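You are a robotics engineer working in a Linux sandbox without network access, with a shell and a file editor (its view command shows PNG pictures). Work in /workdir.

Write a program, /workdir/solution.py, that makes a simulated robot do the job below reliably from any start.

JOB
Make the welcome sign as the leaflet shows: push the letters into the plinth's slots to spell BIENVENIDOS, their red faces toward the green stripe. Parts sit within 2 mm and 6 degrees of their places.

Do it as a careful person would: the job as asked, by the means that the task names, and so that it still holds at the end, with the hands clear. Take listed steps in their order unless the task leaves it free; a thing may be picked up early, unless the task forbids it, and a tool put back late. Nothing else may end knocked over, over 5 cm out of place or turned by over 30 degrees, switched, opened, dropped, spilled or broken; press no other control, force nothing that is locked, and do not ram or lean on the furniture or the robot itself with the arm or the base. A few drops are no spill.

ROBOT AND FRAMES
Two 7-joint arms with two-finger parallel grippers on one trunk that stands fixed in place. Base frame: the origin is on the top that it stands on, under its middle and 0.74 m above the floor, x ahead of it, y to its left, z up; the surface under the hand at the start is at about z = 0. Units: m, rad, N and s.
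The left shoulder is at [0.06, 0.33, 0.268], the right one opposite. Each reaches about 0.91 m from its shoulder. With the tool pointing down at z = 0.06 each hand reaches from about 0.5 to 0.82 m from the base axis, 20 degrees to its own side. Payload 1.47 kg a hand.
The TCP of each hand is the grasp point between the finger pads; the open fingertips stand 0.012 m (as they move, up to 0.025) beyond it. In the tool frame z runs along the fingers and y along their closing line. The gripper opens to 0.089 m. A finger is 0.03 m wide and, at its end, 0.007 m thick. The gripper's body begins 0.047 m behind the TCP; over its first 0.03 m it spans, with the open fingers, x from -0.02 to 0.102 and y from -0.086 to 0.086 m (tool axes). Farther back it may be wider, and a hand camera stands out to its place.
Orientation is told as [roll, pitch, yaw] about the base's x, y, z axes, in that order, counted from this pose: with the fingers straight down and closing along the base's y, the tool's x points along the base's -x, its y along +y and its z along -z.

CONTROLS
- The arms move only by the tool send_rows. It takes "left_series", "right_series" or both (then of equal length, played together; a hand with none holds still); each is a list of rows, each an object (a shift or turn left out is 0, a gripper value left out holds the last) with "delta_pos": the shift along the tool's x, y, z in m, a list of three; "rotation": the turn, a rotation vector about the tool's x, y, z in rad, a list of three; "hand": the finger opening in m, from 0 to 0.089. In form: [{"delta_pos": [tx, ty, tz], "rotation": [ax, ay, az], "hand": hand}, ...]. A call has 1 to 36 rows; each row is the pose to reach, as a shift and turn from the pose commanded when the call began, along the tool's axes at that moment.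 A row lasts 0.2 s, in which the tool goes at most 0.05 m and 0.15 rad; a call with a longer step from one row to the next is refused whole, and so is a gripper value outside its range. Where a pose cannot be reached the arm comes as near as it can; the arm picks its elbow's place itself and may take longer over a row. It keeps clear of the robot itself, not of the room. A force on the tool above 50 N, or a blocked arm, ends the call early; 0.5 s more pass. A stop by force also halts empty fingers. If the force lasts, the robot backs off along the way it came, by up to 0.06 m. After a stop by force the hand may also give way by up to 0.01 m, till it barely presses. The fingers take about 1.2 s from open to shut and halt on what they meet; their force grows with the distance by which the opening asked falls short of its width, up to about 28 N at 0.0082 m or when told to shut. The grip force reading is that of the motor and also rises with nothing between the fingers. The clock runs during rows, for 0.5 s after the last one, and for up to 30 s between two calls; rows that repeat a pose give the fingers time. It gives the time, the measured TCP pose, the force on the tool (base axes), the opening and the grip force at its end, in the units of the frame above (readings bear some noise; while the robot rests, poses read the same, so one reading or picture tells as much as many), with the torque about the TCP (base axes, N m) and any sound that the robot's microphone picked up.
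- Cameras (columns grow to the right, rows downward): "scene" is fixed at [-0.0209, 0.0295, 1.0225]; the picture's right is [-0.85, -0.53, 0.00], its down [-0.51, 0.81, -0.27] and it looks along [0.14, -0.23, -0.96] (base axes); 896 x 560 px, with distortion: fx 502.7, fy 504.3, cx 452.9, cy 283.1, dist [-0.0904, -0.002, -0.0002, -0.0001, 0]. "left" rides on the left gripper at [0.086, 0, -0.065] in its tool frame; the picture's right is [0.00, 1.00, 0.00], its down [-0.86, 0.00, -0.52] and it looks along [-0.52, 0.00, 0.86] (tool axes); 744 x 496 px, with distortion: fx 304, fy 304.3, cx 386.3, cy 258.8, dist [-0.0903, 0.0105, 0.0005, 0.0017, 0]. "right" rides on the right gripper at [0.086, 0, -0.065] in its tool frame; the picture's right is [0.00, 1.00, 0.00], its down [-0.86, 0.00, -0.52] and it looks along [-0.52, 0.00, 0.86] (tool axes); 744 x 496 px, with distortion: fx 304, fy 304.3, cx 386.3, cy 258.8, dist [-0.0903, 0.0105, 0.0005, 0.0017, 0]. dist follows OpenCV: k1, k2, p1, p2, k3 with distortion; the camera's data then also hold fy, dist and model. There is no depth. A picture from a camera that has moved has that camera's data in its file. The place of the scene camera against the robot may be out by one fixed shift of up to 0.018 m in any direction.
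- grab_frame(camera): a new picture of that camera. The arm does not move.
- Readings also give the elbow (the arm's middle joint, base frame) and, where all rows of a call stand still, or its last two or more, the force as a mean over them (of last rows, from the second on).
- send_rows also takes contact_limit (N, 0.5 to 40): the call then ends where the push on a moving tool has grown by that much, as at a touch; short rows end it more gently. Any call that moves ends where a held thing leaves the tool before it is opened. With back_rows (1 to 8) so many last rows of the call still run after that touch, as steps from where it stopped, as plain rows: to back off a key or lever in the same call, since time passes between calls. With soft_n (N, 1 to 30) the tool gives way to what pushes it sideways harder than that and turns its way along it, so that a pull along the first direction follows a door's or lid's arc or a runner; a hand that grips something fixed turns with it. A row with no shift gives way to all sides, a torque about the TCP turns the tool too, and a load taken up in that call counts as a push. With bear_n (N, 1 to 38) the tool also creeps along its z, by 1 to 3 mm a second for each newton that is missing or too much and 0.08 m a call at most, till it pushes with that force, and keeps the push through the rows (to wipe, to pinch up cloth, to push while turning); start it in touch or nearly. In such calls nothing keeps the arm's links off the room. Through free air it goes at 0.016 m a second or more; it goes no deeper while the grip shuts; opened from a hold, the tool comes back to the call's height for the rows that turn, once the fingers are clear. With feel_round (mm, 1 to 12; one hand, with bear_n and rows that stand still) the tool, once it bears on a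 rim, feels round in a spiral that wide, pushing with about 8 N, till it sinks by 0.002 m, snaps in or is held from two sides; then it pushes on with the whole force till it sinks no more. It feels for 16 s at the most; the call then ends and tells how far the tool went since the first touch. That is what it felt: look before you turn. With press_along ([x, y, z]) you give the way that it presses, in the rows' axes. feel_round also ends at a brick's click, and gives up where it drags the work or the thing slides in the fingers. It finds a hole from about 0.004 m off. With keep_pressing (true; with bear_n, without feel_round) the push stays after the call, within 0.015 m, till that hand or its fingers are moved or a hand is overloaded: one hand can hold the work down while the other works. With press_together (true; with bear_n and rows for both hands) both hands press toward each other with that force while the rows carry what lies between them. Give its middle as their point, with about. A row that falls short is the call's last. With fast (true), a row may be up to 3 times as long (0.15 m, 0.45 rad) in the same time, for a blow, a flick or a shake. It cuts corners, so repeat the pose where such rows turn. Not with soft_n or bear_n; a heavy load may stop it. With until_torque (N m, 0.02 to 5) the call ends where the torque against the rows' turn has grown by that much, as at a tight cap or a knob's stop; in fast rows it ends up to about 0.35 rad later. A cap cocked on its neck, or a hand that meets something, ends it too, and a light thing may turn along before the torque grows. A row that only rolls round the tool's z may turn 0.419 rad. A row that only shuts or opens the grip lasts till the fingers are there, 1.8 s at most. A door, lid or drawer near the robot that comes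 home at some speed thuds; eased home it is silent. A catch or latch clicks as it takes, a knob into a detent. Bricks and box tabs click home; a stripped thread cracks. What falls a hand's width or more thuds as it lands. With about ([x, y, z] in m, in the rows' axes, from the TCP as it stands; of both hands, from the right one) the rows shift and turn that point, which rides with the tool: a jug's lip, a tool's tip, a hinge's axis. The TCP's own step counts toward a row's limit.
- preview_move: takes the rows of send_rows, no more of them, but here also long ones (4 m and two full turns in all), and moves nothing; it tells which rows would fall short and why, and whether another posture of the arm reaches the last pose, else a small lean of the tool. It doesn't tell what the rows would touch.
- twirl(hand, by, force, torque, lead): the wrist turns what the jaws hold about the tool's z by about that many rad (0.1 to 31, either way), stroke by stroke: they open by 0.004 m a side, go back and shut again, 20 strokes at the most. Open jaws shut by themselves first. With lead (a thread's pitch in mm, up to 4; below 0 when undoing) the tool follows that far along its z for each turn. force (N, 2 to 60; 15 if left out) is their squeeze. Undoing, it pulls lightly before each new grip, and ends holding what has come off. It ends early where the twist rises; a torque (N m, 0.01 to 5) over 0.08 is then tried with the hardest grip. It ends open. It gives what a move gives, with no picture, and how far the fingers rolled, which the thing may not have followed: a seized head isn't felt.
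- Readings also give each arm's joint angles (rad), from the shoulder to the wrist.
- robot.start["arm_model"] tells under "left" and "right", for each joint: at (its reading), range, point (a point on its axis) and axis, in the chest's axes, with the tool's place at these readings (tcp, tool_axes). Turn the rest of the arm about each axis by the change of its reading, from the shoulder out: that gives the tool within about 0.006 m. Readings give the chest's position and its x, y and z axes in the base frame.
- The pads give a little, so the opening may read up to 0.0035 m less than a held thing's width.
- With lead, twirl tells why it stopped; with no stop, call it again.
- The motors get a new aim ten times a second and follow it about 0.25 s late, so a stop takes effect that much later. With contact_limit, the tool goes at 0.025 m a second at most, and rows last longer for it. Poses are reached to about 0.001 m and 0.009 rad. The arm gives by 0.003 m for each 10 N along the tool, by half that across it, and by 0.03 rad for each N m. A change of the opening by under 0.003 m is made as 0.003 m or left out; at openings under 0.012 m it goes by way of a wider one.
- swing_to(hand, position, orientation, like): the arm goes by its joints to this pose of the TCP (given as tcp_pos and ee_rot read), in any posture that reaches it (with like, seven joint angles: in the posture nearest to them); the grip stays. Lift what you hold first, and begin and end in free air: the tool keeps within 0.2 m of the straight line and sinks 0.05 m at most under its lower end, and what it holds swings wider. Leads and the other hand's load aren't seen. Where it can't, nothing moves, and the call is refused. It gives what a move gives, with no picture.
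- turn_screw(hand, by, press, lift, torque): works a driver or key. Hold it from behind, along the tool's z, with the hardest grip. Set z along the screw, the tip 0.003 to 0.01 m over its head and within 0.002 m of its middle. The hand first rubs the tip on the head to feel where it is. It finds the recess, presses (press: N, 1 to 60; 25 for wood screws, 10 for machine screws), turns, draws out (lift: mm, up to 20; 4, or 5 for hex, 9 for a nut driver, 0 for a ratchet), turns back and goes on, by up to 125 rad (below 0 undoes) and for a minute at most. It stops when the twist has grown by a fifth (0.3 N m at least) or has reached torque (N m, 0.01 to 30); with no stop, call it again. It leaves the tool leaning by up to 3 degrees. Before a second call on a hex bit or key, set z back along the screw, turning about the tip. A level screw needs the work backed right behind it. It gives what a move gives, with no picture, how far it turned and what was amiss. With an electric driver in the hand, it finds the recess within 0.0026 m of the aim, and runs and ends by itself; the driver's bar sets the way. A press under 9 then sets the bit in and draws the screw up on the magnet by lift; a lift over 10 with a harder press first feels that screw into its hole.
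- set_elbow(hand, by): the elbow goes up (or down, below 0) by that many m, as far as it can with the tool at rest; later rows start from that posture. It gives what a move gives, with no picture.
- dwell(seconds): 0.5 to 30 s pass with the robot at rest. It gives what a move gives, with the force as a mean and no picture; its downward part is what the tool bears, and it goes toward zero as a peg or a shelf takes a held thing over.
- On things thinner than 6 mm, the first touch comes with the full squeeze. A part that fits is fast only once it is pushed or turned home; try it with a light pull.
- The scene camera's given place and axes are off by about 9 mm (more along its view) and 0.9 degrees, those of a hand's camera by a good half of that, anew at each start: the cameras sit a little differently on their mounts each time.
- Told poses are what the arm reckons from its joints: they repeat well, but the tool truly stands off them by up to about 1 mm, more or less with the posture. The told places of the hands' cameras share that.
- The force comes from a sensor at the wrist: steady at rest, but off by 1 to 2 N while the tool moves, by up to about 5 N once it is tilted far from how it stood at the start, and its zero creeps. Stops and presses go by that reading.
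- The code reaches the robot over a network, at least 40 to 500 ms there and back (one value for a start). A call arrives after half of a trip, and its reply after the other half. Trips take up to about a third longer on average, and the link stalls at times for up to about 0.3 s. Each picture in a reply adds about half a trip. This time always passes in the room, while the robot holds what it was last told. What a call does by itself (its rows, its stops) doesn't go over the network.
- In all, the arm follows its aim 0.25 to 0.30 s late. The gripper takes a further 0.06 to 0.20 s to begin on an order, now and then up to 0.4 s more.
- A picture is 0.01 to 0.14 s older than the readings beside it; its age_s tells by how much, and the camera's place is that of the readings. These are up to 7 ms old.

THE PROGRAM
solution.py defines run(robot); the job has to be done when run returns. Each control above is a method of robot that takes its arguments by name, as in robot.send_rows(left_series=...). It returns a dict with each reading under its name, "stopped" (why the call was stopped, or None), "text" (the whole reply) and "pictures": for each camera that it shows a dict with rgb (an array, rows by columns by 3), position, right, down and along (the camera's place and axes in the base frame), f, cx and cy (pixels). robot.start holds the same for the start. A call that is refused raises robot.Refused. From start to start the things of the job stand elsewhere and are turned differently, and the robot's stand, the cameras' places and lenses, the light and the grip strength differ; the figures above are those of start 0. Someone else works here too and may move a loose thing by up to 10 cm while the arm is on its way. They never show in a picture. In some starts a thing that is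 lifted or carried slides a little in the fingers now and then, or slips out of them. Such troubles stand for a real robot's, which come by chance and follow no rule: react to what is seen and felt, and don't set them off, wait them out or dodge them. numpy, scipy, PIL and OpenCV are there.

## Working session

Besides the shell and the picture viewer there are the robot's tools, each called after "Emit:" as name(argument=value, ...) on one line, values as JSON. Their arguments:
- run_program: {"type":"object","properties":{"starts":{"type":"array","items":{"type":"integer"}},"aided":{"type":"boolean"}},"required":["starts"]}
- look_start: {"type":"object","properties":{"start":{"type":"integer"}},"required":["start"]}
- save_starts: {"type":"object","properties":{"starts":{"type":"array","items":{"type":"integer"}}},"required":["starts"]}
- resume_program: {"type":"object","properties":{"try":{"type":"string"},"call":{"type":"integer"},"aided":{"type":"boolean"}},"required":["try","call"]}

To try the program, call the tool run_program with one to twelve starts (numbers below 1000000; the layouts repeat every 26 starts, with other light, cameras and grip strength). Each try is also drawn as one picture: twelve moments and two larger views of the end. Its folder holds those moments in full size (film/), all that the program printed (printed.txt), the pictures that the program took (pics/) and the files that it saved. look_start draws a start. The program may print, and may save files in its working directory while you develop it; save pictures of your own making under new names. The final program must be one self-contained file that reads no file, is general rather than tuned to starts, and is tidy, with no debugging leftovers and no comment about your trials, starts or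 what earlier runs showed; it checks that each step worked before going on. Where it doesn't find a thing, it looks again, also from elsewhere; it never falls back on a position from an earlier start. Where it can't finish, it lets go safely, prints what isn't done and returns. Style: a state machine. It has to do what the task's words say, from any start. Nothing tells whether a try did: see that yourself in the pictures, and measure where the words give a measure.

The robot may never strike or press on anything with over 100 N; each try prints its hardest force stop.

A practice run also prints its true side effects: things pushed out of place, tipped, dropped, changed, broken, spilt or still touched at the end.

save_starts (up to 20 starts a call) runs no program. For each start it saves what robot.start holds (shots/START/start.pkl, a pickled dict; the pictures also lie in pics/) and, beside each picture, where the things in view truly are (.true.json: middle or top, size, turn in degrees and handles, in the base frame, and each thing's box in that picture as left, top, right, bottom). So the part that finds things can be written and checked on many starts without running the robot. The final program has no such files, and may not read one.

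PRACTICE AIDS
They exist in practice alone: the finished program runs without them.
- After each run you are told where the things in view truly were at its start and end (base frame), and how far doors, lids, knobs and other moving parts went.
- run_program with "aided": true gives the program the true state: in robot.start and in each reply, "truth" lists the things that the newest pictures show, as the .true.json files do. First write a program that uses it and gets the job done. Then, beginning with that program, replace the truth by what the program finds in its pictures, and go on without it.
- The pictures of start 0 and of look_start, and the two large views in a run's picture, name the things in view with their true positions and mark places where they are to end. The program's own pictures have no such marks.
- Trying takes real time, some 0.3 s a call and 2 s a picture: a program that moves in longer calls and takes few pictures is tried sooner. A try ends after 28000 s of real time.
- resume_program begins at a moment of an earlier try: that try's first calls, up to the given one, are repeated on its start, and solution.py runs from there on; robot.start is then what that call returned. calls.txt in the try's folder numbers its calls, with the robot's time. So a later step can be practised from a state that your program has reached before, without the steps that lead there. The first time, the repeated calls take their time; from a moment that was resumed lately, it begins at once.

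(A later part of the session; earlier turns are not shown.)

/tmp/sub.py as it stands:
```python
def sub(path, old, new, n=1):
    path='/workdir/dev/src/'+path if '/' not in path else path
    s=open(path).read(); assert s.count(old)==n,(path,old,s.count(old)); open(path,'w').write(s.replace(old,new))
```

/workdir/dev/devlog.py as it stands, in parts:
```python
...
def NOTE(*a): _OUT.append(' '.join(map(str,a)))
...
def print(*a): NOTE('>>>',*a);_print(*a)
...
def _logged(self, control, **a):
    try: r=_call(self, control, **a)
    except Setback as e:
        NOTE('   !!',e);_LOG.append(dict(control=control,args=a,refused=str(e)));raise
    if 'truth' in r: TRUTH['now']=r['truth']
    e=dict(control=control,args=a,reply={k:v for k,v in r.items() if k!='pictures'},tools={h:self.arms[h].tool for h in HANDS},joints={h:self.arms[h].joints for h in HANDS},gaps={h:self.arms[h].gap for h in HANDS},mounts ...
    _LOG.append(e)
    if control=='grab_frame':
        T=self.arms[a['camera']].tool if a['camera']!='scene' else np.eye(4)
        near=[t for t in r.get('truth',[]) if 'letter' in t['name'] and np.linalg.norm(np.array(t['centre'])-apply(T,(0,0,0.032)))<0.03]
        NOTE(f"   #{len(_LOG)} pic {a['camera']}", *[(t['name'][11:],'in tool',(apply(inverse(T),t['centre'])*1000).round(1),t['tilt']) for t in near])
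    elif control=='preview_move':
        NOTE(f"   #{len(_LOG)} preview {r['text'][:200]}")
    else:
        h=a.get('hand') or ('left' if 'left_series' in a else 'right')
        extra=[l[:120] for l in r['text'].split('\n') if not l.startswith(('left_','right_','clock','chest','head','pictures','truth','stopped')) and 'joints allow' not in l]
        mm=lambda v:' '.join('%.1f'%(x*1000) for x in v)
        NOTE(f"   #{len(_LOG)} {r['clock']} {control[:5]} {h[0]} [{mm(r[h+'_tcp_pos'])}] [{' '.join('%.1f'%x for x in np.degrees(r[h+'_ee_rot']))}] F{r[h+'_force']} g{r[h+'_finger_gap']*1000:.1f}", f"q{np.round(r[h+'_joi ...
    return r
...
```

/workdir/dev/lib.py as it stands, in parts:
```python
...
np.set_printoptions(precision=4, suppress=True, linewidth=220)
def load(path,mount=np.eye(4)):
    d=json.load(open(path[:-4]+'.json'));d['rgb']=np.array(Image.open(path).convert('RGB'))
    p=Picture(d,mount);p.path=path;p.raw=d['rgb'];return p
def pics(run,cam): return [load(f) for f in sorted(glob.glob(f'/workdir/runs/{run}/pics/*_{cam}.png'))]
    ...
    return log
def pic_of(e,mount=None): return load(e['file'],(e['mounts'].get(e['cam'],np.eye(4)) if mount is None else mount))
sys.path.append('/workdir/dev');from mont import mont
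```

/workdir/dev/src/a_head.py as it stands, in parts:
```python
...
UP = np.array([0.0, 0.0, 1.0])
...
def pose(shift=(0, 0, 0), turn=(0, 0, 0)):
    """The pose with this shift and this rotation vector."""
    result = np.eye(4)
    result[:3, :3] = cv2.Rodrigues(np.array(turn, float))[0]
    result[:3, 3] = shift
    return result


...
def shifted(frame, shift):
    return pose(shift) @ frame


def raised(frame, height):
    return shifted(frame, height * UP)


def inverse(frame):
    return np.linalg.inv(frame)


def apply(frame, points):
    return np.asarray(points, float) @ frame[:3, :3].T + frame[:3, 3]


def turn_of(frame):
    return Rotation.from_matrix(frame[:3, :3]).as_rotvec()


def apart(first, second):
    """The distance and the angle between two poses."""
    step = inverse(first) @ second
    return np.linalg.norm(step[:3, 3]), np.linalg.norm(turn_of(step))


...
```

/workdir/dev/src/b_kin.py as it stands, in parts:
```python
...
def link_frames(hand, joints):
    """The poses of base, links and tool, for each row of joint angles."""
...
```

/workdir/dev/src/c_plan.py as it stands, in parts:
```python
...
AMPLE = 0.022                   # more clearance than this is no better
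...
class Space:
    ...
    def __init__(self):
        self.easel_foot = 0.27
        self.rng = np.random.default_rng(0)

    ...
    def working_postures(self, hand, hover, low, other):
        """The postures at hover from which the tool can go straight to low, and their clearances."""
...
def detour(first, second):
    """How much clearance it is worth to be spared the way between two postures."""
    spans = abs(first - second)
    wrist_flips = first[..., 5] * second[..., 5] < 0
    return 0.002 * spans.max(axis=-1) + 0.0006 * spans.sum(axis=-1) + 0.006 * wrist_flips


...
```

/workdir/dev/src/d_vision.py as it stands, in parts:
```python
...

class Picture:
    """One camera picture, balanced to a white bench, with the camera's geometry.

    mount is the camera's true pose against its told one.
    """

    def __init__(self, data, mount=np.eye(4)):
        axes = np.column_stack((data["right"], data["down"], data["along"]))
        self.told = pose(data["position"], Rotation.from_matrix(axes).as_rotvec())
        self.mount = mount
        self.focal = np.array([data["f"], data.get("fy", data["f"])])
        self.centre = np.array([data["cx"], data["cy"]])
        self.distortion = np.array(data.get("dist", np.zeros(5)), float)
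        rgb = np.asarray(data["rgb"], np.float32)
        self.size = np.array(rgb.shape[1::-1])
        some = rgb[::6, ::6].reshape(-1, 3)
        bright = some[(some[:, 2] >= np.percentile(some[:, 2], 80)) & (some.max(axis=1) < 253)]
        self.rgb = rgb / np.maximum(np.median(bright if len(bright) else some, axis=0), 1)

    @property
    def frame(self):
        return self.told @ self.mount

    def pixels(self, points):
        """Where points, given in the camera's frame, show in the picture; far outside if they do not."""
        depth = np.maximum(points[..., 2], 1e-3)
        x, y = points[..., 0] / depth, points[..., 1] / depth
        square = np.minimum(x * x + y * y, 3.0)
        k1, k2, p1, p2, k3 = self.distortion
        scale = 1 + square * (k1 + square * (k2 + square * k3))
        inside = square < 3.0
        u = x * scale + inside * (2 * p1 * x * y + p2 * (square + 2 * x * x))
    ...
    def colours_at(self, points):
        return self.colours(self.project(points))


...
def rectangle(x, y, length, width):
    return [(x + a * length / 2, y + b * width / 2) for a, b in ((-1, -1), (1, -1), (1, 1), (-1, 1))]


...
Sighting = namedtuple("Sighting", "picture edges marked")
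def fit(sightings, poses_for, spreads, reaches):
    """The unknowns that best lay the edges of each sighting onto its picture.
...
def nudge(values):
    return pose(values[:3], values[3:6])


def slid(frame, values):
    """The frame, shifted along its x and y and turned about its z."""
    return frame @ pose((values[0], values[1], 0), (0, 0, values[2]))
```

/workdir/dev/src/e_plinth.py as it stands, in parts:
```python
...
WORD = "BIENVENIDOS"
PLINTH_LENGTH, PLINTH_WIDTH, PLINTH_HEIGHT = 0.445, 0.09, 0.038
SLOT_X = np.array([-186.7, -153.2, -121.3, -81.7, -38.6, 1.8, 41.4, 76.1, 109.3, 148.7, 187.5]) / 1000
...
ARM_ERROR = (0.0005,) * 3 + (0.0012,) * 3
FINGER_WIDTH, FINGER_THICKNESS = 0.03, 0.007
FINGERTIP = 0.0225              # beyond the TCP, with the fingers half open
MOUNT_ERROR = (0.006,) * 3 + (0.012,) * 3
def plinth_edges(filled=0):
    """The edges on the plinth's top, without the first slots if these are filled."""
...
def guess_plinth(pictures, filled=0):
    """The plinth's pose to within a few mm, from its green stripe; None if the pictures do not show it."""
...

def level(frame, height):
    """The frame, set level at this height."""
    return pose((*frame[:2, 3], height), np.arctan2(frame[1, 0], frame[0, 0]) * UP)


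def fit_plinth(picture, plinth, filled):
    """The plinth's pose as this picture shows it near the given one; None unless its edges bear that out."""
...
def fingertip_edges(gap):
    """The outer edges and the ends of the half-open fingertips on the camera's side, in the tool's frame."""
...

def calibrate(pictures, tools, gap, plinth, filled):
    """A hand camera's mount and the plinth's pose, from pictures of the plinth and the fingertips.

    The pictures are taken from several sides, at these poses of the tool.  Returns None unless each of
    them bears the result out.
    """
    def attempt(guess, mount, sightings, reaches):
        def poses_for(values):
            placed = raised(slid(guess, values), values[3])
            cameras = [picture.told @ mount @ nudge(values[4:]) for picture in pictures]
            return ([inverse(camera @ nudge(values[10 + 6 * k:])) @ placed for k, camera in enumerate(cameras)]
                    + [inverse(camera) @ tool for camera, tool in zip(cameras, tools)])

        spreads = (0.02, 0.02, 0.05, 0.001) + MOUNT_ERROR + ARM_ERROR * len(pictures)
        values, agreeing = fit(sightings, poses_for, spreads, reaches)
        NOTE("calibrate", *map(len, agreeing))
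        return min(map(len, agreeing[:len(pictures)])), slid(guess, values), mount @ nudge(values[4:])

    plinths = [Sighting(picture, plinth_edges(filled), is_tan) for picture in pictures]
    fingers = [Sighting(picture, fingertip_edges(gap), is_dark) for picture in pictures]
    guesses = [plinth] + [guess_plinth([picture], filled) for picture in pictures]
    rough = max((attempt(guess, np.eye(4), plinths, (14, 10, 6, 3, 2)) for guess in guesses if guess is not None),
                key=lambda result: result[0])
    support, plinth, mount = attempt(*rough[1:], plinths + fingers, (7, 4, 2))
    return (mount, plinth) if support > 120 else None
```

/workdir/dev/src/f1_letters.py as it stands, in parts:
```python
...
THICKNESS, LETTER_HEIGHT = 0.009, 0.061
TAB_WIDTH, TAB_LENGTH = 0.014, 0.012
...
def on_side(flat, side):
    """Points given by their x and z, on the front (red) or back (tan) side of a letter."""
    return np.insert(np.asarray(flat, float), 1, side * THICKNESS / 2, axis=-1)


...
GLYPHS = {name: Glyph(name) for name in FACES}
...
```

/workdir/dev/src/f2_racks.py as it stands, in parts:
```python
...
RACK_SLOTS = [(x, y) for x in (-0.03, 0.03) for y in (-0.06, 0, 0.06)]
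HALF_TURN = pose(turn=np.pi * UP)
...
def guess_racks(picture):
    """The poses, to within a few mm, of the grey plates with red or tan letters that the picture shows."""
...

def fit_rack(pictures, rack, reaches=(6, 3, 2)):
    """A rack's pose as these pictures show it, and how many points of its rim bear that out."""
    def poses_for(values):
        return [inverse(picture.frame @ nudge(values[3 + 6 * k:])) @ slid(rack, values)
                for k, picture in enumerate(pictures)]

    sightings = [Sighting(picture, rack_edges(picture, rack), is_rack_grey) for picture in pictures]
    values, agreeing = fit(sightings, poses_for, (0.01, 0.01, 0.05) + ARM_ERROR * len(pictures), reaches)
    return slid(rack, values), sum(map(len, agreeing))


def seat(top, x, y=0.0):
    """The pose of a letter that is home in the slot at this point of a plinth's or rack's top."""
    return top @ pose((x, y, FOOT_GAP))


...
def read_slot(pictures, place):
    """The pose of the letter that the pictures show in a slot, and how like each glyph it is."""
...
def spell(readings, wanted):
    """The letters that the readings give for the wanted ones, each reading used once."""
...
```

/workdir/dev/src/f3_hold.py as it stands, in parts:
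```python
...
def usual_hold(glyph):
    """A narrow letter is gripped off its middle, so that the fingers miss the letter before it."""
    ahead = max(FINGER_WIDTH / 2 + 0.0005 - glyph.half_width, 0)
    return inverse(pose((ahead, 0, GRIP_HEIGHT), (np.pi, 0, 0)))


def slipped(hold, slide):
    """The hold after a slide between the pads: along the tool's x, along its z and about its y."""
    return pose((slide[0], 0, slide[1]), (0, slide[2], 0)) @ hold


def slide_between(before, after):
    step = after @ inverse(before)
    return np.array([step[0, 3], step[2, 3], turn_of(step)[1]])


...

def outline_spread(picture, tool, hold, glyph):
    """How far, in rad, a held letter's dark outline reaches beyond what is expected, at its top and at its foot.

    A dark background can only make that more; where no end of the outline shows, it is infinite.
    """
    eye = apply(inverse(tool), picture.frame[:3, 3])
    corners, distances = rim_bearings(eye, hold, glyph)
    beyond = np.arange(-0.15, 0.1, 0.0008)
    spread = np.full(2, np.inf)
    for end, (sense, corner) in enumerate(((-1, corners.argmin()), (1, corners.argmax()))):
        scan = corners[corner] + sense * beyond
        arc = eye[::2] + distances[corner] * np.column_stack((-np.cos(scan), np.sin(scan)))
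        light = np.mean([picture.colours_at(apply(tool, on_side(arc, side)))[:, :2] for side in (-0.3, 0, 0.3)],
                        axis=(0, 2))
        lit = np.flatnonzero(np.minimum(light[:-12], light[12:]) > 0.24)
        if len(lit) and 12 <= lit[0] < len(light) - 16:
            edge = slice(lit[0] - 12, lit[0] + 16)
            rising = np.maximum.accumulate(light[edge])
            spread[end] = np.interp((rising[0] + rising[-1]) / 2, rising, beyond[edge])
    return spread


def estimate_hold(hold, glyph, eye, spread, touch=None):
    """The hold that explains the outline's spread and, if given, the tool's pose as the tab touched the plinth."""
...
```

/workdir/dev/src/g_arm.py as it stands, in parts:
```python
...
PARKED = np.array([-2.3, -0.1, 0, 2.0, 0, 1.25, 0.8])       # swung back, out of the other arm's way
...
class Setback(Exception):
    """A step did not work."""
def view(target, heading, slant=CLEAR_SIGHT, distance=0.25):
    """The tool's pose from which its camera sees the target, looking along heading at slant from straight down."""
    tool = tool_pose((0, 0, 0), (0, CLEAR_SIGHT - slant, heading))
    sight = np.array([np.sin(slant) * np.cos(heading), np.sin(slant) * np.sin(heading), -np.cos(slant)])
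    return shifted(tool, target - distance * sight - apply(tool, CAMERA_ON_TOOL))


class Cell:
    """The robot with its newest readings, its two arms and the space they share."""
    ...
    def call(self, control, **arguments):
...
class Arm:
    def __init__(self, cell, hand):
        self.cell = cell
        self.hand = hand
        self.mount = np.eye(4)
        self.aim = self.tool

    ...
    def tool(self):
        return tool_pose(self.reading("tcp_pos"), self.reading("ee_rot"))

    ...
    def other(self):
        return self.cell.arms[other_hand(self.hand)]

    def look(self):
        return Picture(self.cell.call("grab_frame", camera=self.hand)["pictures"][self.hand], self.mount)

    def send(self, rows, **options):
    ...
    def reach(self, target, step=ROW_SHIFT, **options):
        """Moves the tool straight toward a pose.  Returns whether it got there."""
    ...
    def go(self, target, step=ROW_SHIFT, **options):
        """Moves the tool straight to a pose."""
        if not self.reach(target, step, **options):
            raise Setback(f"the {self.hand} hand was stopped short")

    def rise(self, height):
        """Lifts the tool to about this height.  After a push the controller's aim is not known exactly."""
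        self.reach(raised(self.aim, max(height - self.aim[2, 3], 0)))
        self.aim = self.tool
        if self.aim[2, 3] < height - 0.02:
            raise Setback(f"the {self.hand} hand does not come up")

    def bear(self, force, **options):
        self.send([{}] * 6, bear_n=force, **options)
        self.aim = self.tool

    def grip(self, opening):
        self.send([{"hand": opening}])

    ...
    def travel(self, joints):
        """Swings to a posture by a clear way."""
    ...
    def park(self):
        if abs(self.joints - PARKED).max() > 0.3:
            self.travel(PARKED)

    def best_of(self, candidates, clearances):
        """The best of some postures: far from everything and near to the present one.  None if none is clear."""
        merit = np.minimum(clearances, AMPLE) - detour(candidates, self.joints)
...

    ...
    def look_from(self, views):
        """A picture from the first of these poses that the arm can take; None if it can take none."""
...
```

View /workdir/runs/017_start0/film.png

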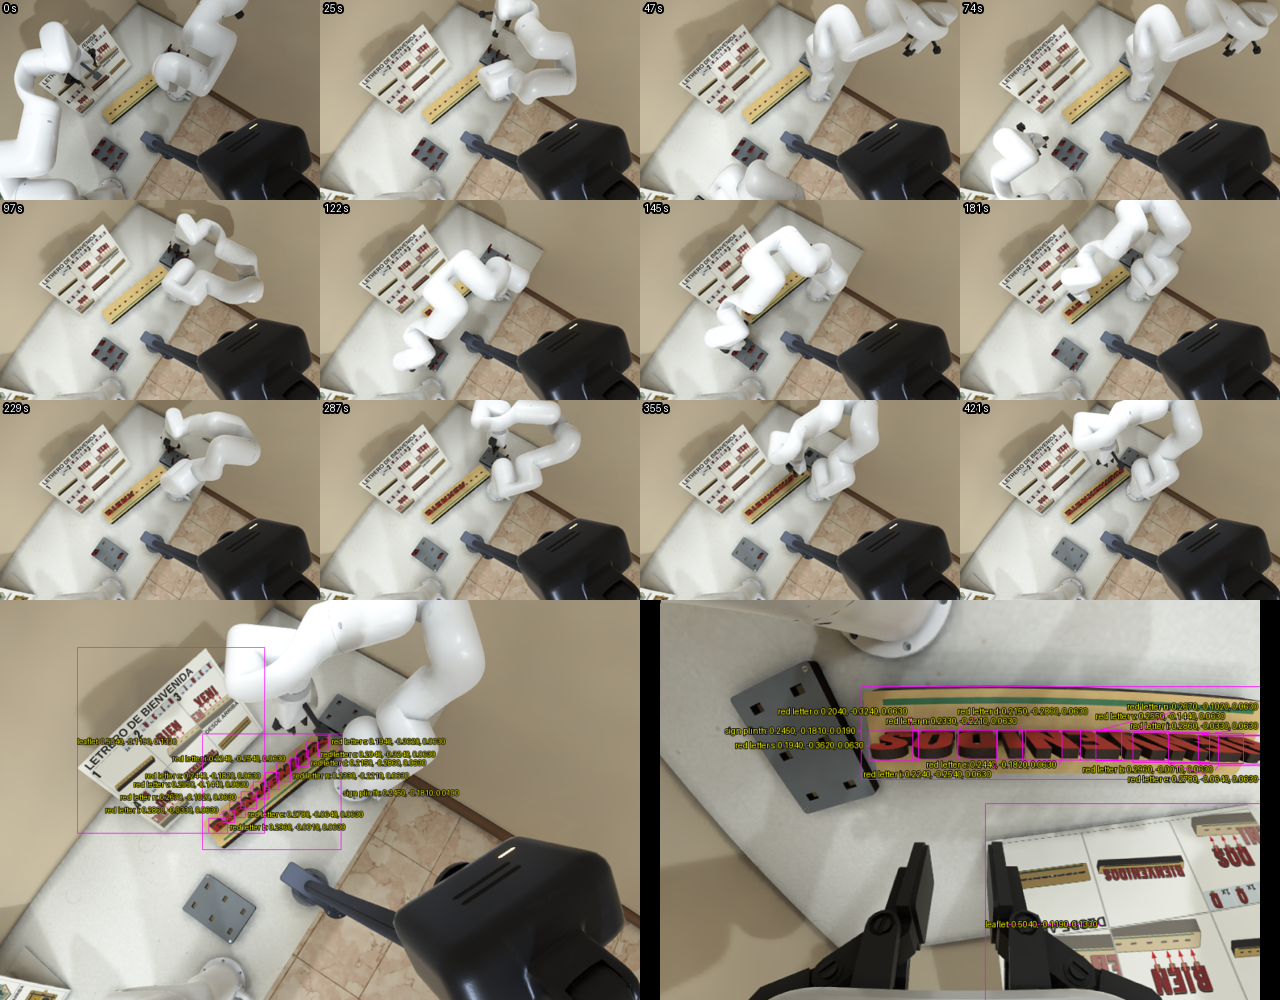

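```bash
cd /workdir/dev; cp -r src /tmp/src_v17; cat > /tmp/e1.py <<'E'
exec(open('/tmp/sub.py').read())
sub('d_vision.py','''class Picture:
    """One camera picture, balanced to a white bench, with the camera's geometry.

    mount is the camera's true pose against its told one.
    """

    def __init__(self, data, mount=np.eye(4)):
        axes = np.column_stack((data["right"], data["down"], data["along"]))
        self.told = pose(data["position"], Rotation.from_matrix(axes).as_rotvec())
        self.mount = mount
''','''def told_camera(data):
    axes = np.column_stack((data["right"], data["down"], data["along"]))
    return pose(data["position"], Rotation.from_matrix(axes).as_rotvec())


class Picture:
    """A hand camera's picture, balanced to a white bench.  mount is the camera's pose in the tool's frame."""

    def __init__(self, data, tool, mount):
        self.tool, self.mount, self.frame = tool, mount, tool @ mount
''')
sub('d_vision.py','''    @property
    def frame(self):
        return self.told @ self.mount

''','')
sub('e_plinth.py','FINGERTIP = 0.0225 ','FINGERTIP = 0.0233 ')
s=open('/workdir/dev/src/e_plinth.py').read()
s=s[:s.index('def calibrate(')]+'''def calibrate(pictures, gap, plinth, filled):
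    """A hand camera's mount and the plinth's pose, from pictures of the plinth and the fingertips.

    The pictures are taken from several sides.  Returns None unless each of them bears the result out.
    """
    def attempt(guess, mount, sightings, reaches):
        def poses_for(values):
            placed, camera = raised(slid(guess, values), values[3]), mount @ nudge(values[4:])
            return ([inverse(picture.tool @ camera @ nudge(values[10 + 6 * k:])) @ placed
                     for k, picture in enumerate(pictures)] + [inverse(camera)] * len(pictures))

        spreads = (0.02, 0.02, 0.05, 0.001) + MOUNT_ERROR + ARM_ERROR * len(pictures)
        values, agreeing = fit(sightings, poses_for, spreads, reaches)
        NOTE("calibrate", *map(len, agreeing))
        return min(map(len, agreeing[:len(pictures)])), slid(guess, values), mount @ nudge(values[4:])

    plinths = [Sighting(picture, plinth_edges(filled), is_tan) for picture in pictures]
    fingers = [Sighting(picture, fingertip_edges(gap), is_dark) for picture in pictures]
    guesses = [plinth] + [guess_plinth([picture], filled) for picture in pictures]
    rough = max((attempt(guess, pictures[0].mount, plinths, (14, 10, 6, 3, 2))
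                 for guess in guesses if guess is not None), key=lambda result: result[0])
    support, plinth, mount = attempt(*rough[1:], plinths + fingers, (7, 4, 2))
    return (mount, plinth) if support > 120 else None


'''
open('/workdir/dev/src/e_plinth.py','w').write(s)
sub('e_plinth.py','''def level(frame, height):
    """The frame, set level at this height."""
    return pose((*frame[:2, 3], height), np.arctan2(frame[1, 0], frame[0, 0]) * UP)


''','')
sub('f2_racks.py','''def fit_rack(pictures, rack, reaches=(6, 3, 2)):
    """A rack's pose as these pictures show it, and how many points of its rim bear that out."""''','''def fit_rack(pictures, rack, doubt):
    """A rack's pose as the pictures show it within about doubt of the given one; None unless its rim bears that out."""''')
sub('f2_racks.py','''    values, agreeing = fit(sightings, poses_for, (0.01, 0.01, 0.05) + ARM_ERROR * len(pictures), reaches)
    return slid(rack, values), sum(map(len, agreeing))''','''    spreads = (doubt, doubt, 4 * doubt) + ARM_ERROR * len(pictures)
    values, agreeing = fit(sightings, poses_for, spreads, (3 + round(doubt * 900), 6, 3, 2))
    NOTE("fit_rack", *map(len, agreeing), values[:3])
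    return slid(rack, values) if sum(map(len, agreeing)) > 40 * len(pictures) - 10 else None''')
sub('f3_hold.py','''def outline_spread(picture, tool, hold, glyph):''','''def outline_spread(picture, hold, glyph):''')
sub('f3_hold.py','''    eye = apply(inverse(tool), picture.frame[:3, 3])
''','''    eye = picture.mount[:3, 3]
''')
sub('f3_hold.py','''        light = np.mean([picture.colours_at(apply(tool, on_side(arc, side)))[:, :2] for side in (-0.3, 0, 0.3)],
                        axis=(0, 2))''','''        light = np.mean([picture.colours_at(apply(picture.tool, on_side(arc, side)))[:, :2]
                         for side in (-0.3, 0, 0.3)], axis=(0, 2))''')
sub('g_arm.py','''        self.mount = np.eye(4)
''','''        self.mount = None           # the camera's pose in the tool's frame
''')
sub('g_arm.py','''        return Picture(self.cell.call("grab_frame", camera=self.hand)["pictures"][self.hand], self.mount)
''','''        """A picture, taken when the arm has come to rest."""
        self.cell.call("dwell", seconds=0.5)
        data = self.cell.call("grab_frame", camera=self.hand)["pictures"][self.hand]
        if self.mount is None:
            self.mount = inverse(self.tool) @ told_camera(data)
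        return Picture(data, self.tool, self.mount)
''')
E
python3 /tmp/e1.py; cat > src/h_job.py <<'E'
# ---------------------------------------------------------------------------------------------
# The job
# ---------------------------------------------------------------------------------------------

OPENING = 0.03
HOVER_HEIGHT = 0.19             # of the TCP: a held letter passes over the standing ones
ASIDE = pose((0, 0.022, 0))     # a plain part of the plinth's top, behind a slot
HOME_WITHIN = 0.0012
MOST_SETBACKS = 25

# Where the hands look for the plinth and the racks: the hand and the middle of its view along the bench.
LOOKOUTS = (("left", 0.15), ("right", -0.5), ("right", -0.2), ("left", -0.1), ("left", 0.3), ("right", -0.65))


class State(Enum):
    WITHDRAW = auto()
    FIND_PLINTH = auto()
    CALIBRATE = auto()
    TAKE_STOCK = auto()
    CHOOSE = auto()
    PICK = auto()
    CARRY = auto()
    ALIGN = auto()
    INSERT = auto()
    RELEASE = auto()
    RECOVER = auto()
    SEARCH = auto()
    CHECK_SIGN = auto()
    GIVE_UP = auto()
    FINISH = auto()
    DONE = auto()


def hovering(tool):
    return raised(tool, HOVER_HEIGHT - tool[2, 3])


def lookout_views(y):
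    return [view((x, y, 0), 0, np.radians(25), distance) for x in (0.17, 0.22, 0.27) for distance in (0.33, 0.29)]


class SignMaker:
    """The state machine.  Each state is a method of the same name that returns the next state."""

    def __init__(self, robot):
        self.cell = Cell(robot)
        self.space = self.cell.space
        self.arm = self.cell.arms["left"]       # the arm at work
        self.plinth = None
        self.calibrated = set()
        self.racks = []
        self.stock = []                         # the letters that stand in the racks
        self.filled = 0                         # how many letters are home
        self.letter = None                      # the letter that is being fetched or held
        self.hold = None                        # its pose in the tool's frame while it is held
        self.posture = None                     # the posture in which it is to be picked
        self.setbacks = 0

    def run(self):
        state = State.WITHDRAW
        while state is not State.DONE:
            try:
                NOTE("==", state.name)
                state = getattr(self, state.name.lower())()
            except Setback as setback:
                print(f"{state.name}: {setback}")
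                self.setbacks += 1
                if state in (State.GIVE_UP, State.FINISH):
                    state = State.DONE
                else:
                    state = State.RECOVER if self.setbacks <= MOST_SETBACKS else State.GIVE_UP

    # ----- Helpers -----

    def engage(self, hand):
        """Gives the bench to one arm."""
        self.arm = self.cell.arms[hand]
        self.arm.other.park()
        return self.arm

    def slot(self):
        """The pose of the next letter when it is home."""
        return seat(self.plinth, SLOT_X[self.filled])

    def holds_letter(self):
        return abs(self.arm.gap - THICKNESS) < 0.003

    def note_plinth(self, plinth):
        self.plinth = plinth
        corners = apply(plinth, [(*corner, 0) for corner in rectangle(0, 0, PLINTH_LENGTH, PLINTH_WIDTH)])
        self.space.easel_foot = max(self.space.easel_foot, corners[:, 0].max())

    # ----- Survey -----

    def withdraw(self):
        """Half shuts the hands, and brings one that is over the leaflet up and back toward its shoulder."""
        for arm in self.cell.arms.values():
            arm.grip(OPENING)
            too_far = arm.tool[0, 3] - 0.3
            if too_far > 0:
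                arm.go(raised(arm.aim, max(0.36 - arm.aim[2, 3], 0)))
                homeward = (link_frames(arm.hand, arm.joints)[0, 0, :3, 3] - arm.aim[:3, 3]) * (1, 1, 0)
                arm.go(shifted(arm.aim, homeward * too_far / -homeward[0] - 0.03 * UP))
        return State.FIND_PLINTH

    def find_plinth(self):
        """Looks along the bench for the plinth; with a letter in a hand, by that hand's camera alone."""
        for hand, y in LOOKOUTS:
            arm = self.engage(hand) if self.hold is None else self.arm
            picture = arm.look_from(lookout_views(y))
            found = picture and guess_plinth([picture], self.filled)
            if found is not None:
                self.note_plinth(found)
                return State.CALIBRATE if self.hold is None else State.CARRY
        raise Setback("the plinth is not to be seen")

    def calibrate(self):
        """Finds how each hand's camera truly sits, by looking at the plinth from several sides."""
        for hand in ("right", "left"):
            if hand in self.calibrated:
                continue
            arm, pictures = self.engage(hand), []
            nearer = np.sign(self.plinth[1, 0]) * (0.09 if hand == "left" else 0.02)
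            spots = apply(self.plinth, [(nearer + x, 0, 0) for x in np.linspace(-0.06, 0.06, 4)])
            for heading in np.radians((0, 90, 180, -90)):
                spots = spots[::-1]
                picture = len(pictures) < 3 and arm.look_from(view(spot, heading) for spot in spots)
                if picture:
                    pictures.append(picture)
            result = len(pictures) > 1 and calibrate(pictures, arm.gap, self.plinth, self.filled)
            if not result:
                raise Setback(f"the {hand} camera's pictures of the plinth do not agree")
            arm.mount, self.plinth = result
            NOTE("mount", arm.mount[:3, 3], turn_of(arm.mount), self.plinth[:2, 3])
            self.calibrated.add(hand)
        return State.TAKE_STOCK

    def take_stock(self):
        """Finds the racks and reads their letters: from the robot's side, and if some are missing from the far side."""
        wanted = WORD[self.filled:]
        for far_side in (False, True):
            self.racks, readings = [], []
            for hand, y in LOOKOUTS:
                picture = self.engage(hand).look_from(lookout_views(y))
                for rack in guess_racks(picture) if picture else ():
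                    if all(apart(rack, known)[0] > 0.1 for known in self.racks):
                        readings += self.read_rack(rack, picture, far_side)
                self.stock = spell(readings, wanted)
                if len(self.stock) == len(wanted):
                    return State.CHOOSE
        raise Setback("letters are missing")

    def read_rack(self, rack, first_picture, far_side):
        if rack[0, 1] < 0:
            rack = rack @ HALF_TURN
        heading = np.arctan2(rack[1, 1], rack[0, 1])
        middle = rack[:3, 3] + LETTER_HEIGHT / 2 * UP
        pictures = [first_picture]
        for turn, slant, back in ((0, 35, 0), (0, 45, 0.03)) + ((np.pi, 35, 0),) * far_side:
            pictures.append(self.arm.look_from(
                view(middle - back * rack[:3, 1], heading + turn + aside, np.radians(slant - less), distance)
                for less in (0, 7, 14) for aside in (0, -0.3, 0.3) for distance in (0.23, 0.26)))
        pictures = [picture for picture in pictures if picture]
        rack = fit_rack(pictures, rack, 0.01) if len(pictures) > 1 else None
        if rack is None:
            return []
        self.racks.append(rack)
        readings = [read_slot(pictures, seat(rack, x, y)) for x, y in RACK_SLOTS]
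        NOTE("rack", rack[:2, 3], *["%s %.2f %.2f" % (list(GLYPHS)[r.likeness.argmax()], r.likeness.max(), np.diff(np.sort(r.likeness))[-1]) for r in readings])
        return readings

    # ----- One letter -----

    def choose(self):
        """Settles on the next letter, the arm and the posture that suit both its rack and its slot."""
        if self.filled == len(WORD):
            return State.CHECK_SIGN
        options = []
        for letter in self.stock:
            if letter.glyph.name != WORD[self.filled]:
                continue
            grasp = inverse(usual_hold(letter.glyph))
            for arm in self.cell.arms.values():
                (picks, pick_room), (puts, put_room) = (
                    self.space.working_postures(arm.hand, hovering(place @ grasp), place @ grasp, PARKED)
                    for place in (letter.place, self.slot()))
                if len(picks) and len(puts):
                    onward = (np.minimum(put_room, AMPLE) - detour(picks[:, None], puts)).max(axis=1)
                    merit = np.minimum(pick_room, AMPLE) + onward - detour(picks, arm.joints) / 2
                    options.append((merit.max(), letter, arm.hand, picks[merit.argmax()]))
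        if not options:
            raise Setback(f"no arm can bring a {WORD[self.filled]} to its slot")
        _, self.letter, hand, self.posture = max(options, key=lambda option: option[0])
        NOTE("choose", self.letter.glyph.name, hand, [(o[2], round(float(o[0]), 3)) for o in options])
        self.engage(hand)
        return State.PICK

    def pick(self):
        arm, (glyph, place) = self.arm, self.letter
        arm.travel(self.posture)
        rack = min(self.racks, key=lambda known: apart(known, place)[0])
        seen = fit_rack([arm.look()], rack, 0.0015)
        if seen is not None:
            place = seen @ inverse(rack) @ place
        hold = usual_hold(glyph)
        grasp = place @ inverse(hold)
        arm.go(raised(grasp, 0.04))
        arm.go(grasp, 0.01, contact_limit=8)
        arm.grip(0.0)
        if not self.holds_letter():
            raise Setback(f"the {glyph.name} is not in the fingers")
        self.stock = [letter for letter in self.stock if letter is not self.letter]
        self.hold = slipped(hold, slide_between(hold, inverse(arm.tool) @ place))
        arm.go(raised(grasp, 0.02), 0.005)
        arm.go(hovering(grasp))
        return State.CARRY

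    def carry(self):
        arm = self.arm
        home = self.slot() @ inverse(self.hold)
        joints = arm.best_of(*self.space.working_postures(arm.hand, hovering(home), home, arm.other.joints))
        if joints is None:
            raise Setback(f"the {arm.hand} arm does not reach the slot")
        arm.travel(joints)
        return State.ALIGN

    def align(self):
        """Looks and feels, beside the slot, where the plinth is and how the letter sits in the fingers."""
        arm, glyph = self.arm, self.letter.glyph

        def beside(hold, height):
            return raised(self.slot() @ ASIDE @ inverse(hold), height)

        spreads = []
        for height in (0.09, 0.03):
            arm.go(beside(self.hold, height), contact_limit=8)
            picture = arm.look()
            seen = fit_plinth(picture, self.plinth, self.filled)
            if seen is None:
                arm.rise(HOVER_HEIGHT)
                return State.FIND_PLINTH
            self.plinth = seen
            spreads.append(outline_spread(picture, self.hold, glyph))
        spread, eye = np.min(spreads, axis=0), arm.mount[:3, 3]
        NOTE("spread", np.round(np.array(spreads) * 125, 1).tolist())
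        guess = estimate_hold(self.hold, glyph, eye, spread)
        arm.go(beside(guess, TAB_LENGTH + 0.005), contact_limit=8)
        if arm.reach(beside(guess, TAB_LENGTH - 0.008), 0.001, contact_limit=3):
            raise Setback("the tab did not touch the plinth")
        self.hold = estimate_hold(self.hold, glyph, eye, spread, arm.tool)
        NOTE("hold", slide_between(usual_hold(glyph), guess) * (1000, 1000, 57), slide_between(usual_hold(glyph), self.hold) * (1000, 1000, 57))
        arm.go(beside(self.hold, TAB_LENGTH + 0.008))
        return State.INSERT

    def insert(self):
        """Lowers the tab into the slot, feeling for it if need be, and pushes the letter home."""
        arm = self.arm
        home = self.slot() @ inverse(self.hold)

        def shortfall():
            return (arm.tool @ self.hold)[2, 3] - self.slot()[2, 3]

        arm.go(raised(home, TAB_LENGTH + 0.008))
        arm.reach(raised(home, -0.002), 0.002, contact_limit=5)
        NOTE("short", round(shortfall() * 1000, 1), apply(inverse(self.slot()) @ arm.tool @ self.hold, (0, 0, -0.012))[:2] * 1000)
        arm.bear(10, soft_n=2)
        if shortfall() > TAB_LENGTH - 0.004:
            arm.bear(10, feel_round=5)
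            arm.bear(10, soft_n=2)
        if HOME_WITHIN < shortfall() < TAB_LENGTH - 0.004:
            arm.bear(15, soft_n=2)
        NOTE("seated", round(shortfall() * 1000, 1), apply(inverse(self.slot()) @ arm.tool @ self.hold, (0, 0, -0.006))[:2] * 1000)
        if shortfall() > HOME_WITHIN or not self.holds_letter():
            raise Setback(f"the {self.letter.glyph.name} does not go home")
        return State.RELEASE

    def release(self):
        arm = self.arm
        arm.grip(OPENING)
        self.hold = None
        self.filled += 1
        arm.rise(HOVER_HEIGHT)
        return State.CHOOSE

    # ----- After a setback -----

    def recover(self):
        """Lifts the hand clear and goes on from what it holds."""
        arm = self.arm
        lost = self.hold is not None and not self.holds_letter()
        if lost:
            self.hold = None
        if self.hold is None:
            arm.grip(OPENING)
        arm.rise(HOVER_HEIGHT)
        if lost:
            return State.SEARCH
        return State.FIND_PLINTH if self.hold is None else State.CARRY

    def search(self):
        x, y = self.arm.tool[:2, 3]
        for heading in (0, 1.57, 3.14, -1.57):
            self.arm.look_from(view((x, y, 0), heading, distance=0.3) for x in (x, 0.25, 0.2, 0.3))
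        return State.GIVE_UP

    # ----- The end -----

    def check_sign(self):
        heading = np.arctan2(self.plinth[1, 1], self.plinth[0, 1])
        for x in (-0.12, 0, 0.12):
            self.engage("right").look_from(view(apply(self.plinth, (x, 0, 0.03)), heading + turn, np.radians(slant), 0.23) for slant in (45, 38, 30) for turn in (0, np.pi))
        return State.FINISH

    def give_up(self):
        print("Not done:", WORD[self.filled:])
        return State.FINISH

    def finish(self):
        return State.DONE


def run(robot):
    SignMaker(robot).run()
E
cat > /tmp/e2.py <<'E'
exec(open('/tmp/sub.py').read())
sub('/workdir/dev/devlog.py','''    elif control=='preview_move':''','''    elif control=='dwell': pass
    elif control=='preview_move':''')
sub('/workdir/dev/lib.py','''def load(path,mount=np.eye(4)):
    d=json.load(open(path[:-4]+'.json'));d['rgb']=np.array(Image.open(path).convert('RGB'))
    p=Picture(d,mount);p.path''','''def load(path,tool,mount=None):
    d=json.load(open(path[:-4]+'.json'));d['rgb']=np.array(Image.open(path).convert('RGB'))
    p=Picture(d,tool,inverse(tool)@told_camera(d) if mount is None else mount);p.path''')
sub('/workdir/dev/lib.py','''def pic_of(e,mount=None): return load(e['file'],(e['mounts'].get(e['cam'],np.eye(4)) if mount is None else mount))''','''def pic_of(e,mount=None): return load(e['file'],e['tools'][e['cam']],(e['mounts'].get(e['cam']) if mount is None else mount))''')
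sub('c_plan.py','self.easel_foot = 0.27','self.easel_foot = 0.26')
E
python3 /tmp/e2.py; ./build.sh dev/devlog.py
```

```text
(no output)
```

Emit:
run_program(starts=[2,4,9,20,18,15], aided=true)

```text
start 2: the program ran to its end; ended at 276 s after 167 calls; force stops 0; side effects: none; picture: runs/018_start2/film.png
truly, at the start (base frame, m): sign plinth middle [0.301, -0.275, 0.019], turned 91.0 degrees; red letter b middle [0.175, -0.52, 0.043], turned -90.0 degrees; red letter i middle [0.175, 0.21, 0.043], turned -90.0 degrees; red letter e middle [0.235, 0.15, 0.043], turned -90.0 degrees; red letter n middle [0.115, -0.46, 0.043], turned -90.0 degrees; red letter v middle [0.115, 0.21, 0.043], turned -90.0 degrees; red letter e middle [0.235, -0.52, 0.043], turned -90.0 degrees; red letter n middle [0.175, 0.15, 0.043], turned -90.0 degrees; red letter i middle [0.175, -0.46, 0.043], turned -90.0 degrees; red letter d middle [0.115, -0.52, 0.043], turned -90.0 degrees; red letter o middle [0.235, 0.21, 0.043], turned -90.0 degrees; red letter s middle [0.115, 0.15, 0.043], turned -90.0 degrees; leaflet middle [0.508, -0.168, 0.133], turned -92.0 degrees
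truly, at the end (base frame, m): sign plinth middle [0.301, -0.275, 0.019], turned 91.0 degrees; red letter b middle [0.303, -0.462, 0.063], turned 90.0 degrees; red letter i middle [0.303, -0.429, 0.063], turned 90.0 degrees; red letter e middle [0.235, 0.15, 0.043], turned -90.0 degrees; red letter n middle [0.115, -0.46, 0.043], turned -90.0 degrees; red letter v middle [0.115, 0.21, 0.043], turned -90.0 degrees; red letter e middle [0.302, -0.397, 0.063], turned 90.0 degrees; red letter n middle [0.378, -0.106, 0.005], turned 156.0 degrees; red letter i middle [0.175, -0.46, 0.043], turned -90.0 degrees; red letter d middle [0.115, -0.52, 0.043], turned -90.0 degrees; red letter o middle [0.235, 0.21, 0.043], turned -90.0 degrees; red letter s middle [0.115, 0.15, 0.043], turned -90.0 degrees; leaflet middle [0.508, -0.168, 0.133], turned -92.0 degrees
CARRY: the right arm was stopped on its way
Not done: NVENIDOS
filled 3 calls 167 clock 275.4

start 4: the program ran to its end; ended at 624 s after 368 calls; force stops 0; side effects: none; picture: runs/018_start4/film.png
truly, at the start (base frame, m): sign plinth middle [0.233, -0.121, 0.019], turned 108.0 degrees; red letter b middle [0.175, -0.52, 0.043], turned -90.0 degrees; red letter i middle [0.175, 0.21, 0.043], turned -90.0 degrees; red letter e middle [0.235, 0.15, 0.043], turned -90.0 degrees; red letter n middle [0.115, -0.46, 0.043], turned -90.0 degrees; red letter v middle [0.115, 0.21, 0.043], turned -90.0 degrees; red letter e middle [0.235, -0.52, 0.043], turned -90.0 degrees; red letter n middle [0.175, 0.15, 0.043], turned -90.0 degrees; red letter i middle [0.175, -0.46, 0.043], turned -90.0 degrees; red letter d middle [0.115, -0.52, 0.043], turned -90.0 degrees; red letter o middle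 [0.235, 0.21, 0.043], turned -90.0 degrees; red letter s middle [0.115, 0.15, 0.043], turned -90.0 degrees; leaflet middle [0.505, -0.089, 0.133], turned -85.0 degrees
truly, at the end (base frame, m): sign plinth middle [0.233, -0.121, 0.019], turned 108.0 degrees; red letter b middle [0.29, -0.299, 0.063], turned 107.0 degrees; red letter i middle [0.28, -0.267, 0.063], turned 107.0 degrees; red letter e middle [0.233, -0.119, 0.063], turned 108.0 degrees; red letter n middle [0.221, -0.081, 0.063], turned 107.0 degrees; red letter v middle [0.245, -0.158, 0.063], turned 108.0 degrees; red letter e middle [0.27, -0.236, 0.063], turned 108.0 degrees; red letter n middle [0.258, -0.199, 0.063], turned 107.0 degrees; red letter i middle [0.21, -0.048, 0.063], turned 107.0 degrees; red letter d middle [0.2, -0.017, 0.063], turned 108.0 degrees; red letter o middle [0.188, 0.021, 0.063], turned 108.0 degrees; red letter s middle [0.176, 0.058, 0.063], turned 108.0 degrees; leaflet middle [0.505, -0.089, 0.133], turned -85.0 degrees
filled 11 calls 368 clock 623.3

start 9: the program ran to its end; ended at 586 s after 374 calls; force stops 0; side effects: none; picture: runs/018_start9/film.png
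truly, at the start (base frame, m): sign plinth middle [0.226, -0.156, 0.019], turned -89.0 degrees; red letter b middle [0.175, -0.52, 0.043], turned -90.0 degrees; red letter i middle [0.175, 0.21, 0.043], turned -90.0 degrees; red letter e middle [0.235, 0.15, 0.043], turned -90.0 degrees; red letter n middle [0.115, -0.46, 0.043], turned -90.0 degrees; red letter v middle [0.115, 0.21, 0.043], turned -90.0 degrees; red letter e middle [0.235, -0.52, 0.043], turned -90.0 degrees; red letter n middle [0.175, 0.15, 0.043], turned -90.0 degrees; red letter i middle [0.175, -0.46, 0.043], turned -90.0 degrees; red letter d middle [0.115, -0.52, 0.043], turned -90.0 degrees; red letter o middle [0.235, 0.21, 0.043], turned -90.0 degrees; red letter s middle [0.115, 0.15, 0.043], turned -90.0 degrees; leaflet middle [0.497, -0.144, 0.133], turned -94.0 degrees
truly, at the end (base frame, m): sign plinth middle [0.226, -0.156, 0.019], turned -89.0 degrees; red letter b middle [0.224, 0.031, 0.063], turned -89.0 degrees; red letter i middle [0.225, -0.002, 0.063], turned -89.0 degrees; red letter e middle [0.225, -0.034, 0.063], turned -89.0 degrees; red letter n middle [0.227, -0.197, 0.063], turned -89.0 degrees; red letter v middle [0.226, -0.117, 0.063], turned -89.0 degrees; red letter e middle [0.226, -0.157, 0.063], turned -89.0 degrees; red letter n middle [0.225, -0.074, 0.063], turned -89.0 degrees; red letter i middle [0.227, -0.232, 0.063], turned -89.0 degrees; red letter d middle [0.227, -0.265, 0.063], turned -89.0 degrees; red letter o middle [0.228, -0.304, 0.063], turned -89.0 degrees; red letter s middle [0.228, -0.343, 0.063], turned -89.0 degrees; leaflet middle [0.497, -0.144, 0.133], turned -94.0 degrees; handle bar middle [0.075, 0.62, 0.018], turned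 -90.0 degrees
INSERT: the D does not go home
filled 11 calls 374 clock 585.5

start 20: the program ran to its end; ended at 526 s after 351 calls; force stops 0; side effects: none; picture: runs/018_start20/film.png
truly, at the start (base frame, m): sign plinth middle [0.233, -0.187, 0.019], turned -89.0 degrees; red letter b middle [0.175, -0.52, 0.043], turned -90.0 degrees; red letter i middle [0.175, 0.21, 0.043], turned -90.0 degrees; red letter e middle [0.235, 0.15, 0.043], turned -90.0 degrees; red letter n middle [0.115, -0.46, 0.043], turned -90.0 degrees; red letter v middle [0.115, 0.21, 0.043], turned -90.0 degrees; red letter e middle [0.235, -0.52, 0.043], turned -90.0 degrees; red letter n middle [0.175, 0.15, 0.043], turned -90.0 degrees; red letter i middle [0.175, -0.46, 0.043], turned -90.0 degrees; red letter d middle [0.115, -0.52, 0.043], turned -90.0 degrees; red letter o middle [0.235, 0.21, 0.043], turned -90.0 degrees; red letter s middle [0.115, 0.15, 0.043], turned -90.0 degrees; leaflet middle [0.482, -0.108, 0.133], turned -85.0 degrees
truly, at the end (base frame, m): sign plinth middle [0.233, -0.187, 0.019], turned -89.0 degrees; red letter b middle [0.231, 0.0, 0.063], turned -90.0 degrees; red letter i middle [0.231, -0.034, 0.063], turned -90.0 degrees; red letter e middle [0.231, -0.066, 0.063], turned -90.0 degrees; red letter n middle [0.233, -0.228, 0.063], turned -90.0 degrees; red letter v middle [0.232, -0.148, 0.063], turned -90.0 degrees; red letter e middle [0.232, -0.189, 0.063], turned -89.0 degrees; red letter n middle [0.232, -0.105, 0.063], turned -90.0 degrees; red letter i middle [0.233, -0.263, 0.063], turned -90.0 degrees; red letter d middle [0.234, -0.296, 0.063], turned -90.0 degrees; red letter o middle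 [0.234, -0.336, 0.063], turned -90.0 degrees; red letter s middle [0.234, -0.375, 0.063], turned -90.0 degrees; leaflet middle [0.482, -0.108, 0.133], turned -85.0 degrees
filled 11 calls 351 clock 525.6

start 18: the program ran to its end; ended at 225 s after 136 calls; force stops 0; side effects: none; picture: runs/018_start18/film.png
truly, at the start (base frame, m): sign plinth middle [0.194, -0.206, 0.019], turned -92.0 degrees; red letter b middle [0.125, -0.52, 0.043], turned -90.0 degrees; red letter i middle [0.125, 0.21, 0.043], turned -90.0 degrees; red letter e middle [0.185, 0.15, 0.043], turned -90.0 degrees; red letter n middle [0.065, -0.46, 0.043], turned -90.0 degrees; red letter v middle [0.065, 0.21, 0.043], turned -90.0 degrees; red letter e middle [0.185, -0.52, 0.043], turned -90.0 degrees; red letter n middle [0.125, 0.15, 0.043], turned -90.0 degrees; red letter i middle [0.125, -0.46, 0.043], turned -90.0 degrees; red letter d middle [0.065, -0.52, 0.043], turned -90.0 degrees; red letter o middle [0.185, 0.21, 0.043], turned -90.0 degrees; red letter s middle [0.065, 0.15, 0.043], turned -90.0 degrees; leaflet middle [0.385, -0.054, 0.133], turned -94.0 degrees
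truly, at the end (base frame, m): sign plinth middle [0.194, -0.206, 0.019], turned -92.0 degrees; red letter b middle [0.202, -0.02, 0.063], turned -93.0 degrees; red letter i middle [0.201, -0.053, 0.063], turned -93.0 degrees; red letter e middle [0.185, 0.15, 0.043], turned -90.0 degrees; red letter v middle [0.065, 0.21, 0.043], turned -90.0 degrees; red letter e middle [0.185, -0.52, 0.043], turned -90.0 degrees; red letter n middle [0.125, 0.15, 0.043], turned -90.0 degrees; red letter i middle [0.125, -0.46, 0.043], turned -90.0 degrees; red letter d middle [0.065, -0.52, 0.043], turned -90.0 degrees; red letter o middle [0.185, 0.21, 0.043], turned -90.0 degrees; red letter s middle [0.065, 0.15, 0.043], turned -90.0 degrees; leaflet middle [0.385, -0.054, 0.133], turned -94.0 degrees; handle bar middle [0.025, 0.62, 0.018], turned -90.0 degrees; orange key middle [0.063, 0.455, 0.031], turned -90.0 degrees; cross divider middle [0.125, 0.595, 0.03], turned -90.0 degrees
PICK: the right hand was stopped short
Not done: ENVENIDOS
filled 2 calls 136 clock 224.9

start 15: the program ran to its end; ended at 357 s after 206 calls; force stops 0; side effects: sg is still touched; picture: runs/018_start15/film.png
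truly, at the start (base frame, m): sign plinth middle [0.206, -0.207, 0.019], turned 89.0 degrees; red letter b middle [0.175, -0.52, 0.043], turned -90.0 degrees; red letter i middle [0.175, 0.21, 0.043], turned -90.0 degrees; red letter e middle [0.235, 0.15, 0.043], turned -90.0 degrees; red letter n middle [0.115, -0.46, 0.043], turned -90.0 degrees; red letter v middle [0.115, 0.21, 0.043], turned -90.0 degrees; red letter e middle [0.235, -0.52, 0.043], turned -90.0 degrees; red letter n middle [0.175, 0.15, 0.043], turned -90.0 degrees; red letter i middle [0.175, -0.46, 0.043], turned -90.0 degrees; red letter d middle [0.115, -0.52, 0.043], turned -90.0 degrees; red letter o middle [0.235, 0.21, 0.043], turned -90.0 degrees; red letter s middle [0.115, 0.15, 0.043], turned -90.0 degrees; leaflet middle [0.409, -0.225, 0.133], turned -98.0 degrees
truly, at the end (base frame, m): sign plinth middle [0.206, -0.207, 0.019], turned 89.0 degrees; red letter b middle [0.203, -0.394, 0.063], turned 89.0 degrees; red letter i middle [0.175, 0.21, 0.043], turned -90.0 degrees; red letter e middle [0.235, 0.15, 0.043], turned -90.0 degrees; red letter n middle [0.115, -0.46, 0.043], turned -90.0 degrees; red letter v middle [0.115, 0.21, 0.043], turned -90.0 degrees; red letter n middle [0.175, 0.15, 0.043], turned -90.0 degrees; red letter i middle [0.189, -0.361, 0.157], turned 89.0 degrees; red letter d middle [0.115, -0.52, 0.043], turned -90.0 degrees; red letter o middle [0.235, 0.21, 0.043], turned -90.0 degrees; red letter s middle [0.115, 0.15, 0.043], turned -90.0 degrees; leaflet middle [0.409, -0.225, 0.133], turned -98.0 degrees; handle bar middle [0.075, 0.62, 0.018], turned -90.0 degrees
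CALIBRATE: the right camera's pictures of the plinth do not agree
ALIGN: the right hand was stopped short
ALIGN: the right hand was stopped short
ALIGN: the right hand was stopped short
ALIGN: the right hand was stopped short
ALIGN: the right hand was stopped short
ALIGN: the right hand was stopped short
ALIGN: the right hand was stopped short
ALIGN: the right hand was stopped short
ALIGN: the right hand was stopped short
ALIGN: the right hand was stopped short
ALIGN: the right hand was stopped short
ALIGN: the right hand was stopped short
ALIGN: the right hand was stopped short
ALIGN: the right hand was stopped short
ALIGN: the right hand was stopped short
ALIGN: the right hand was stopped short
ALIGN: the right hand was stopped short
ALIGN: the right hand was stopped short
ALIGN: the right hand was stopped short
ALIGN: the right hand was stopped short
ALIGN: the right hand was stopped short
ALIGN: the right hand was stopped short
ALIGN: the right hand was stopped short
ALIGN: the right hand was stopped short
ALIGN: the right hand was stopped short
Not done: IENVENIDOS
filled 1 calls 206 clock 356.4
```

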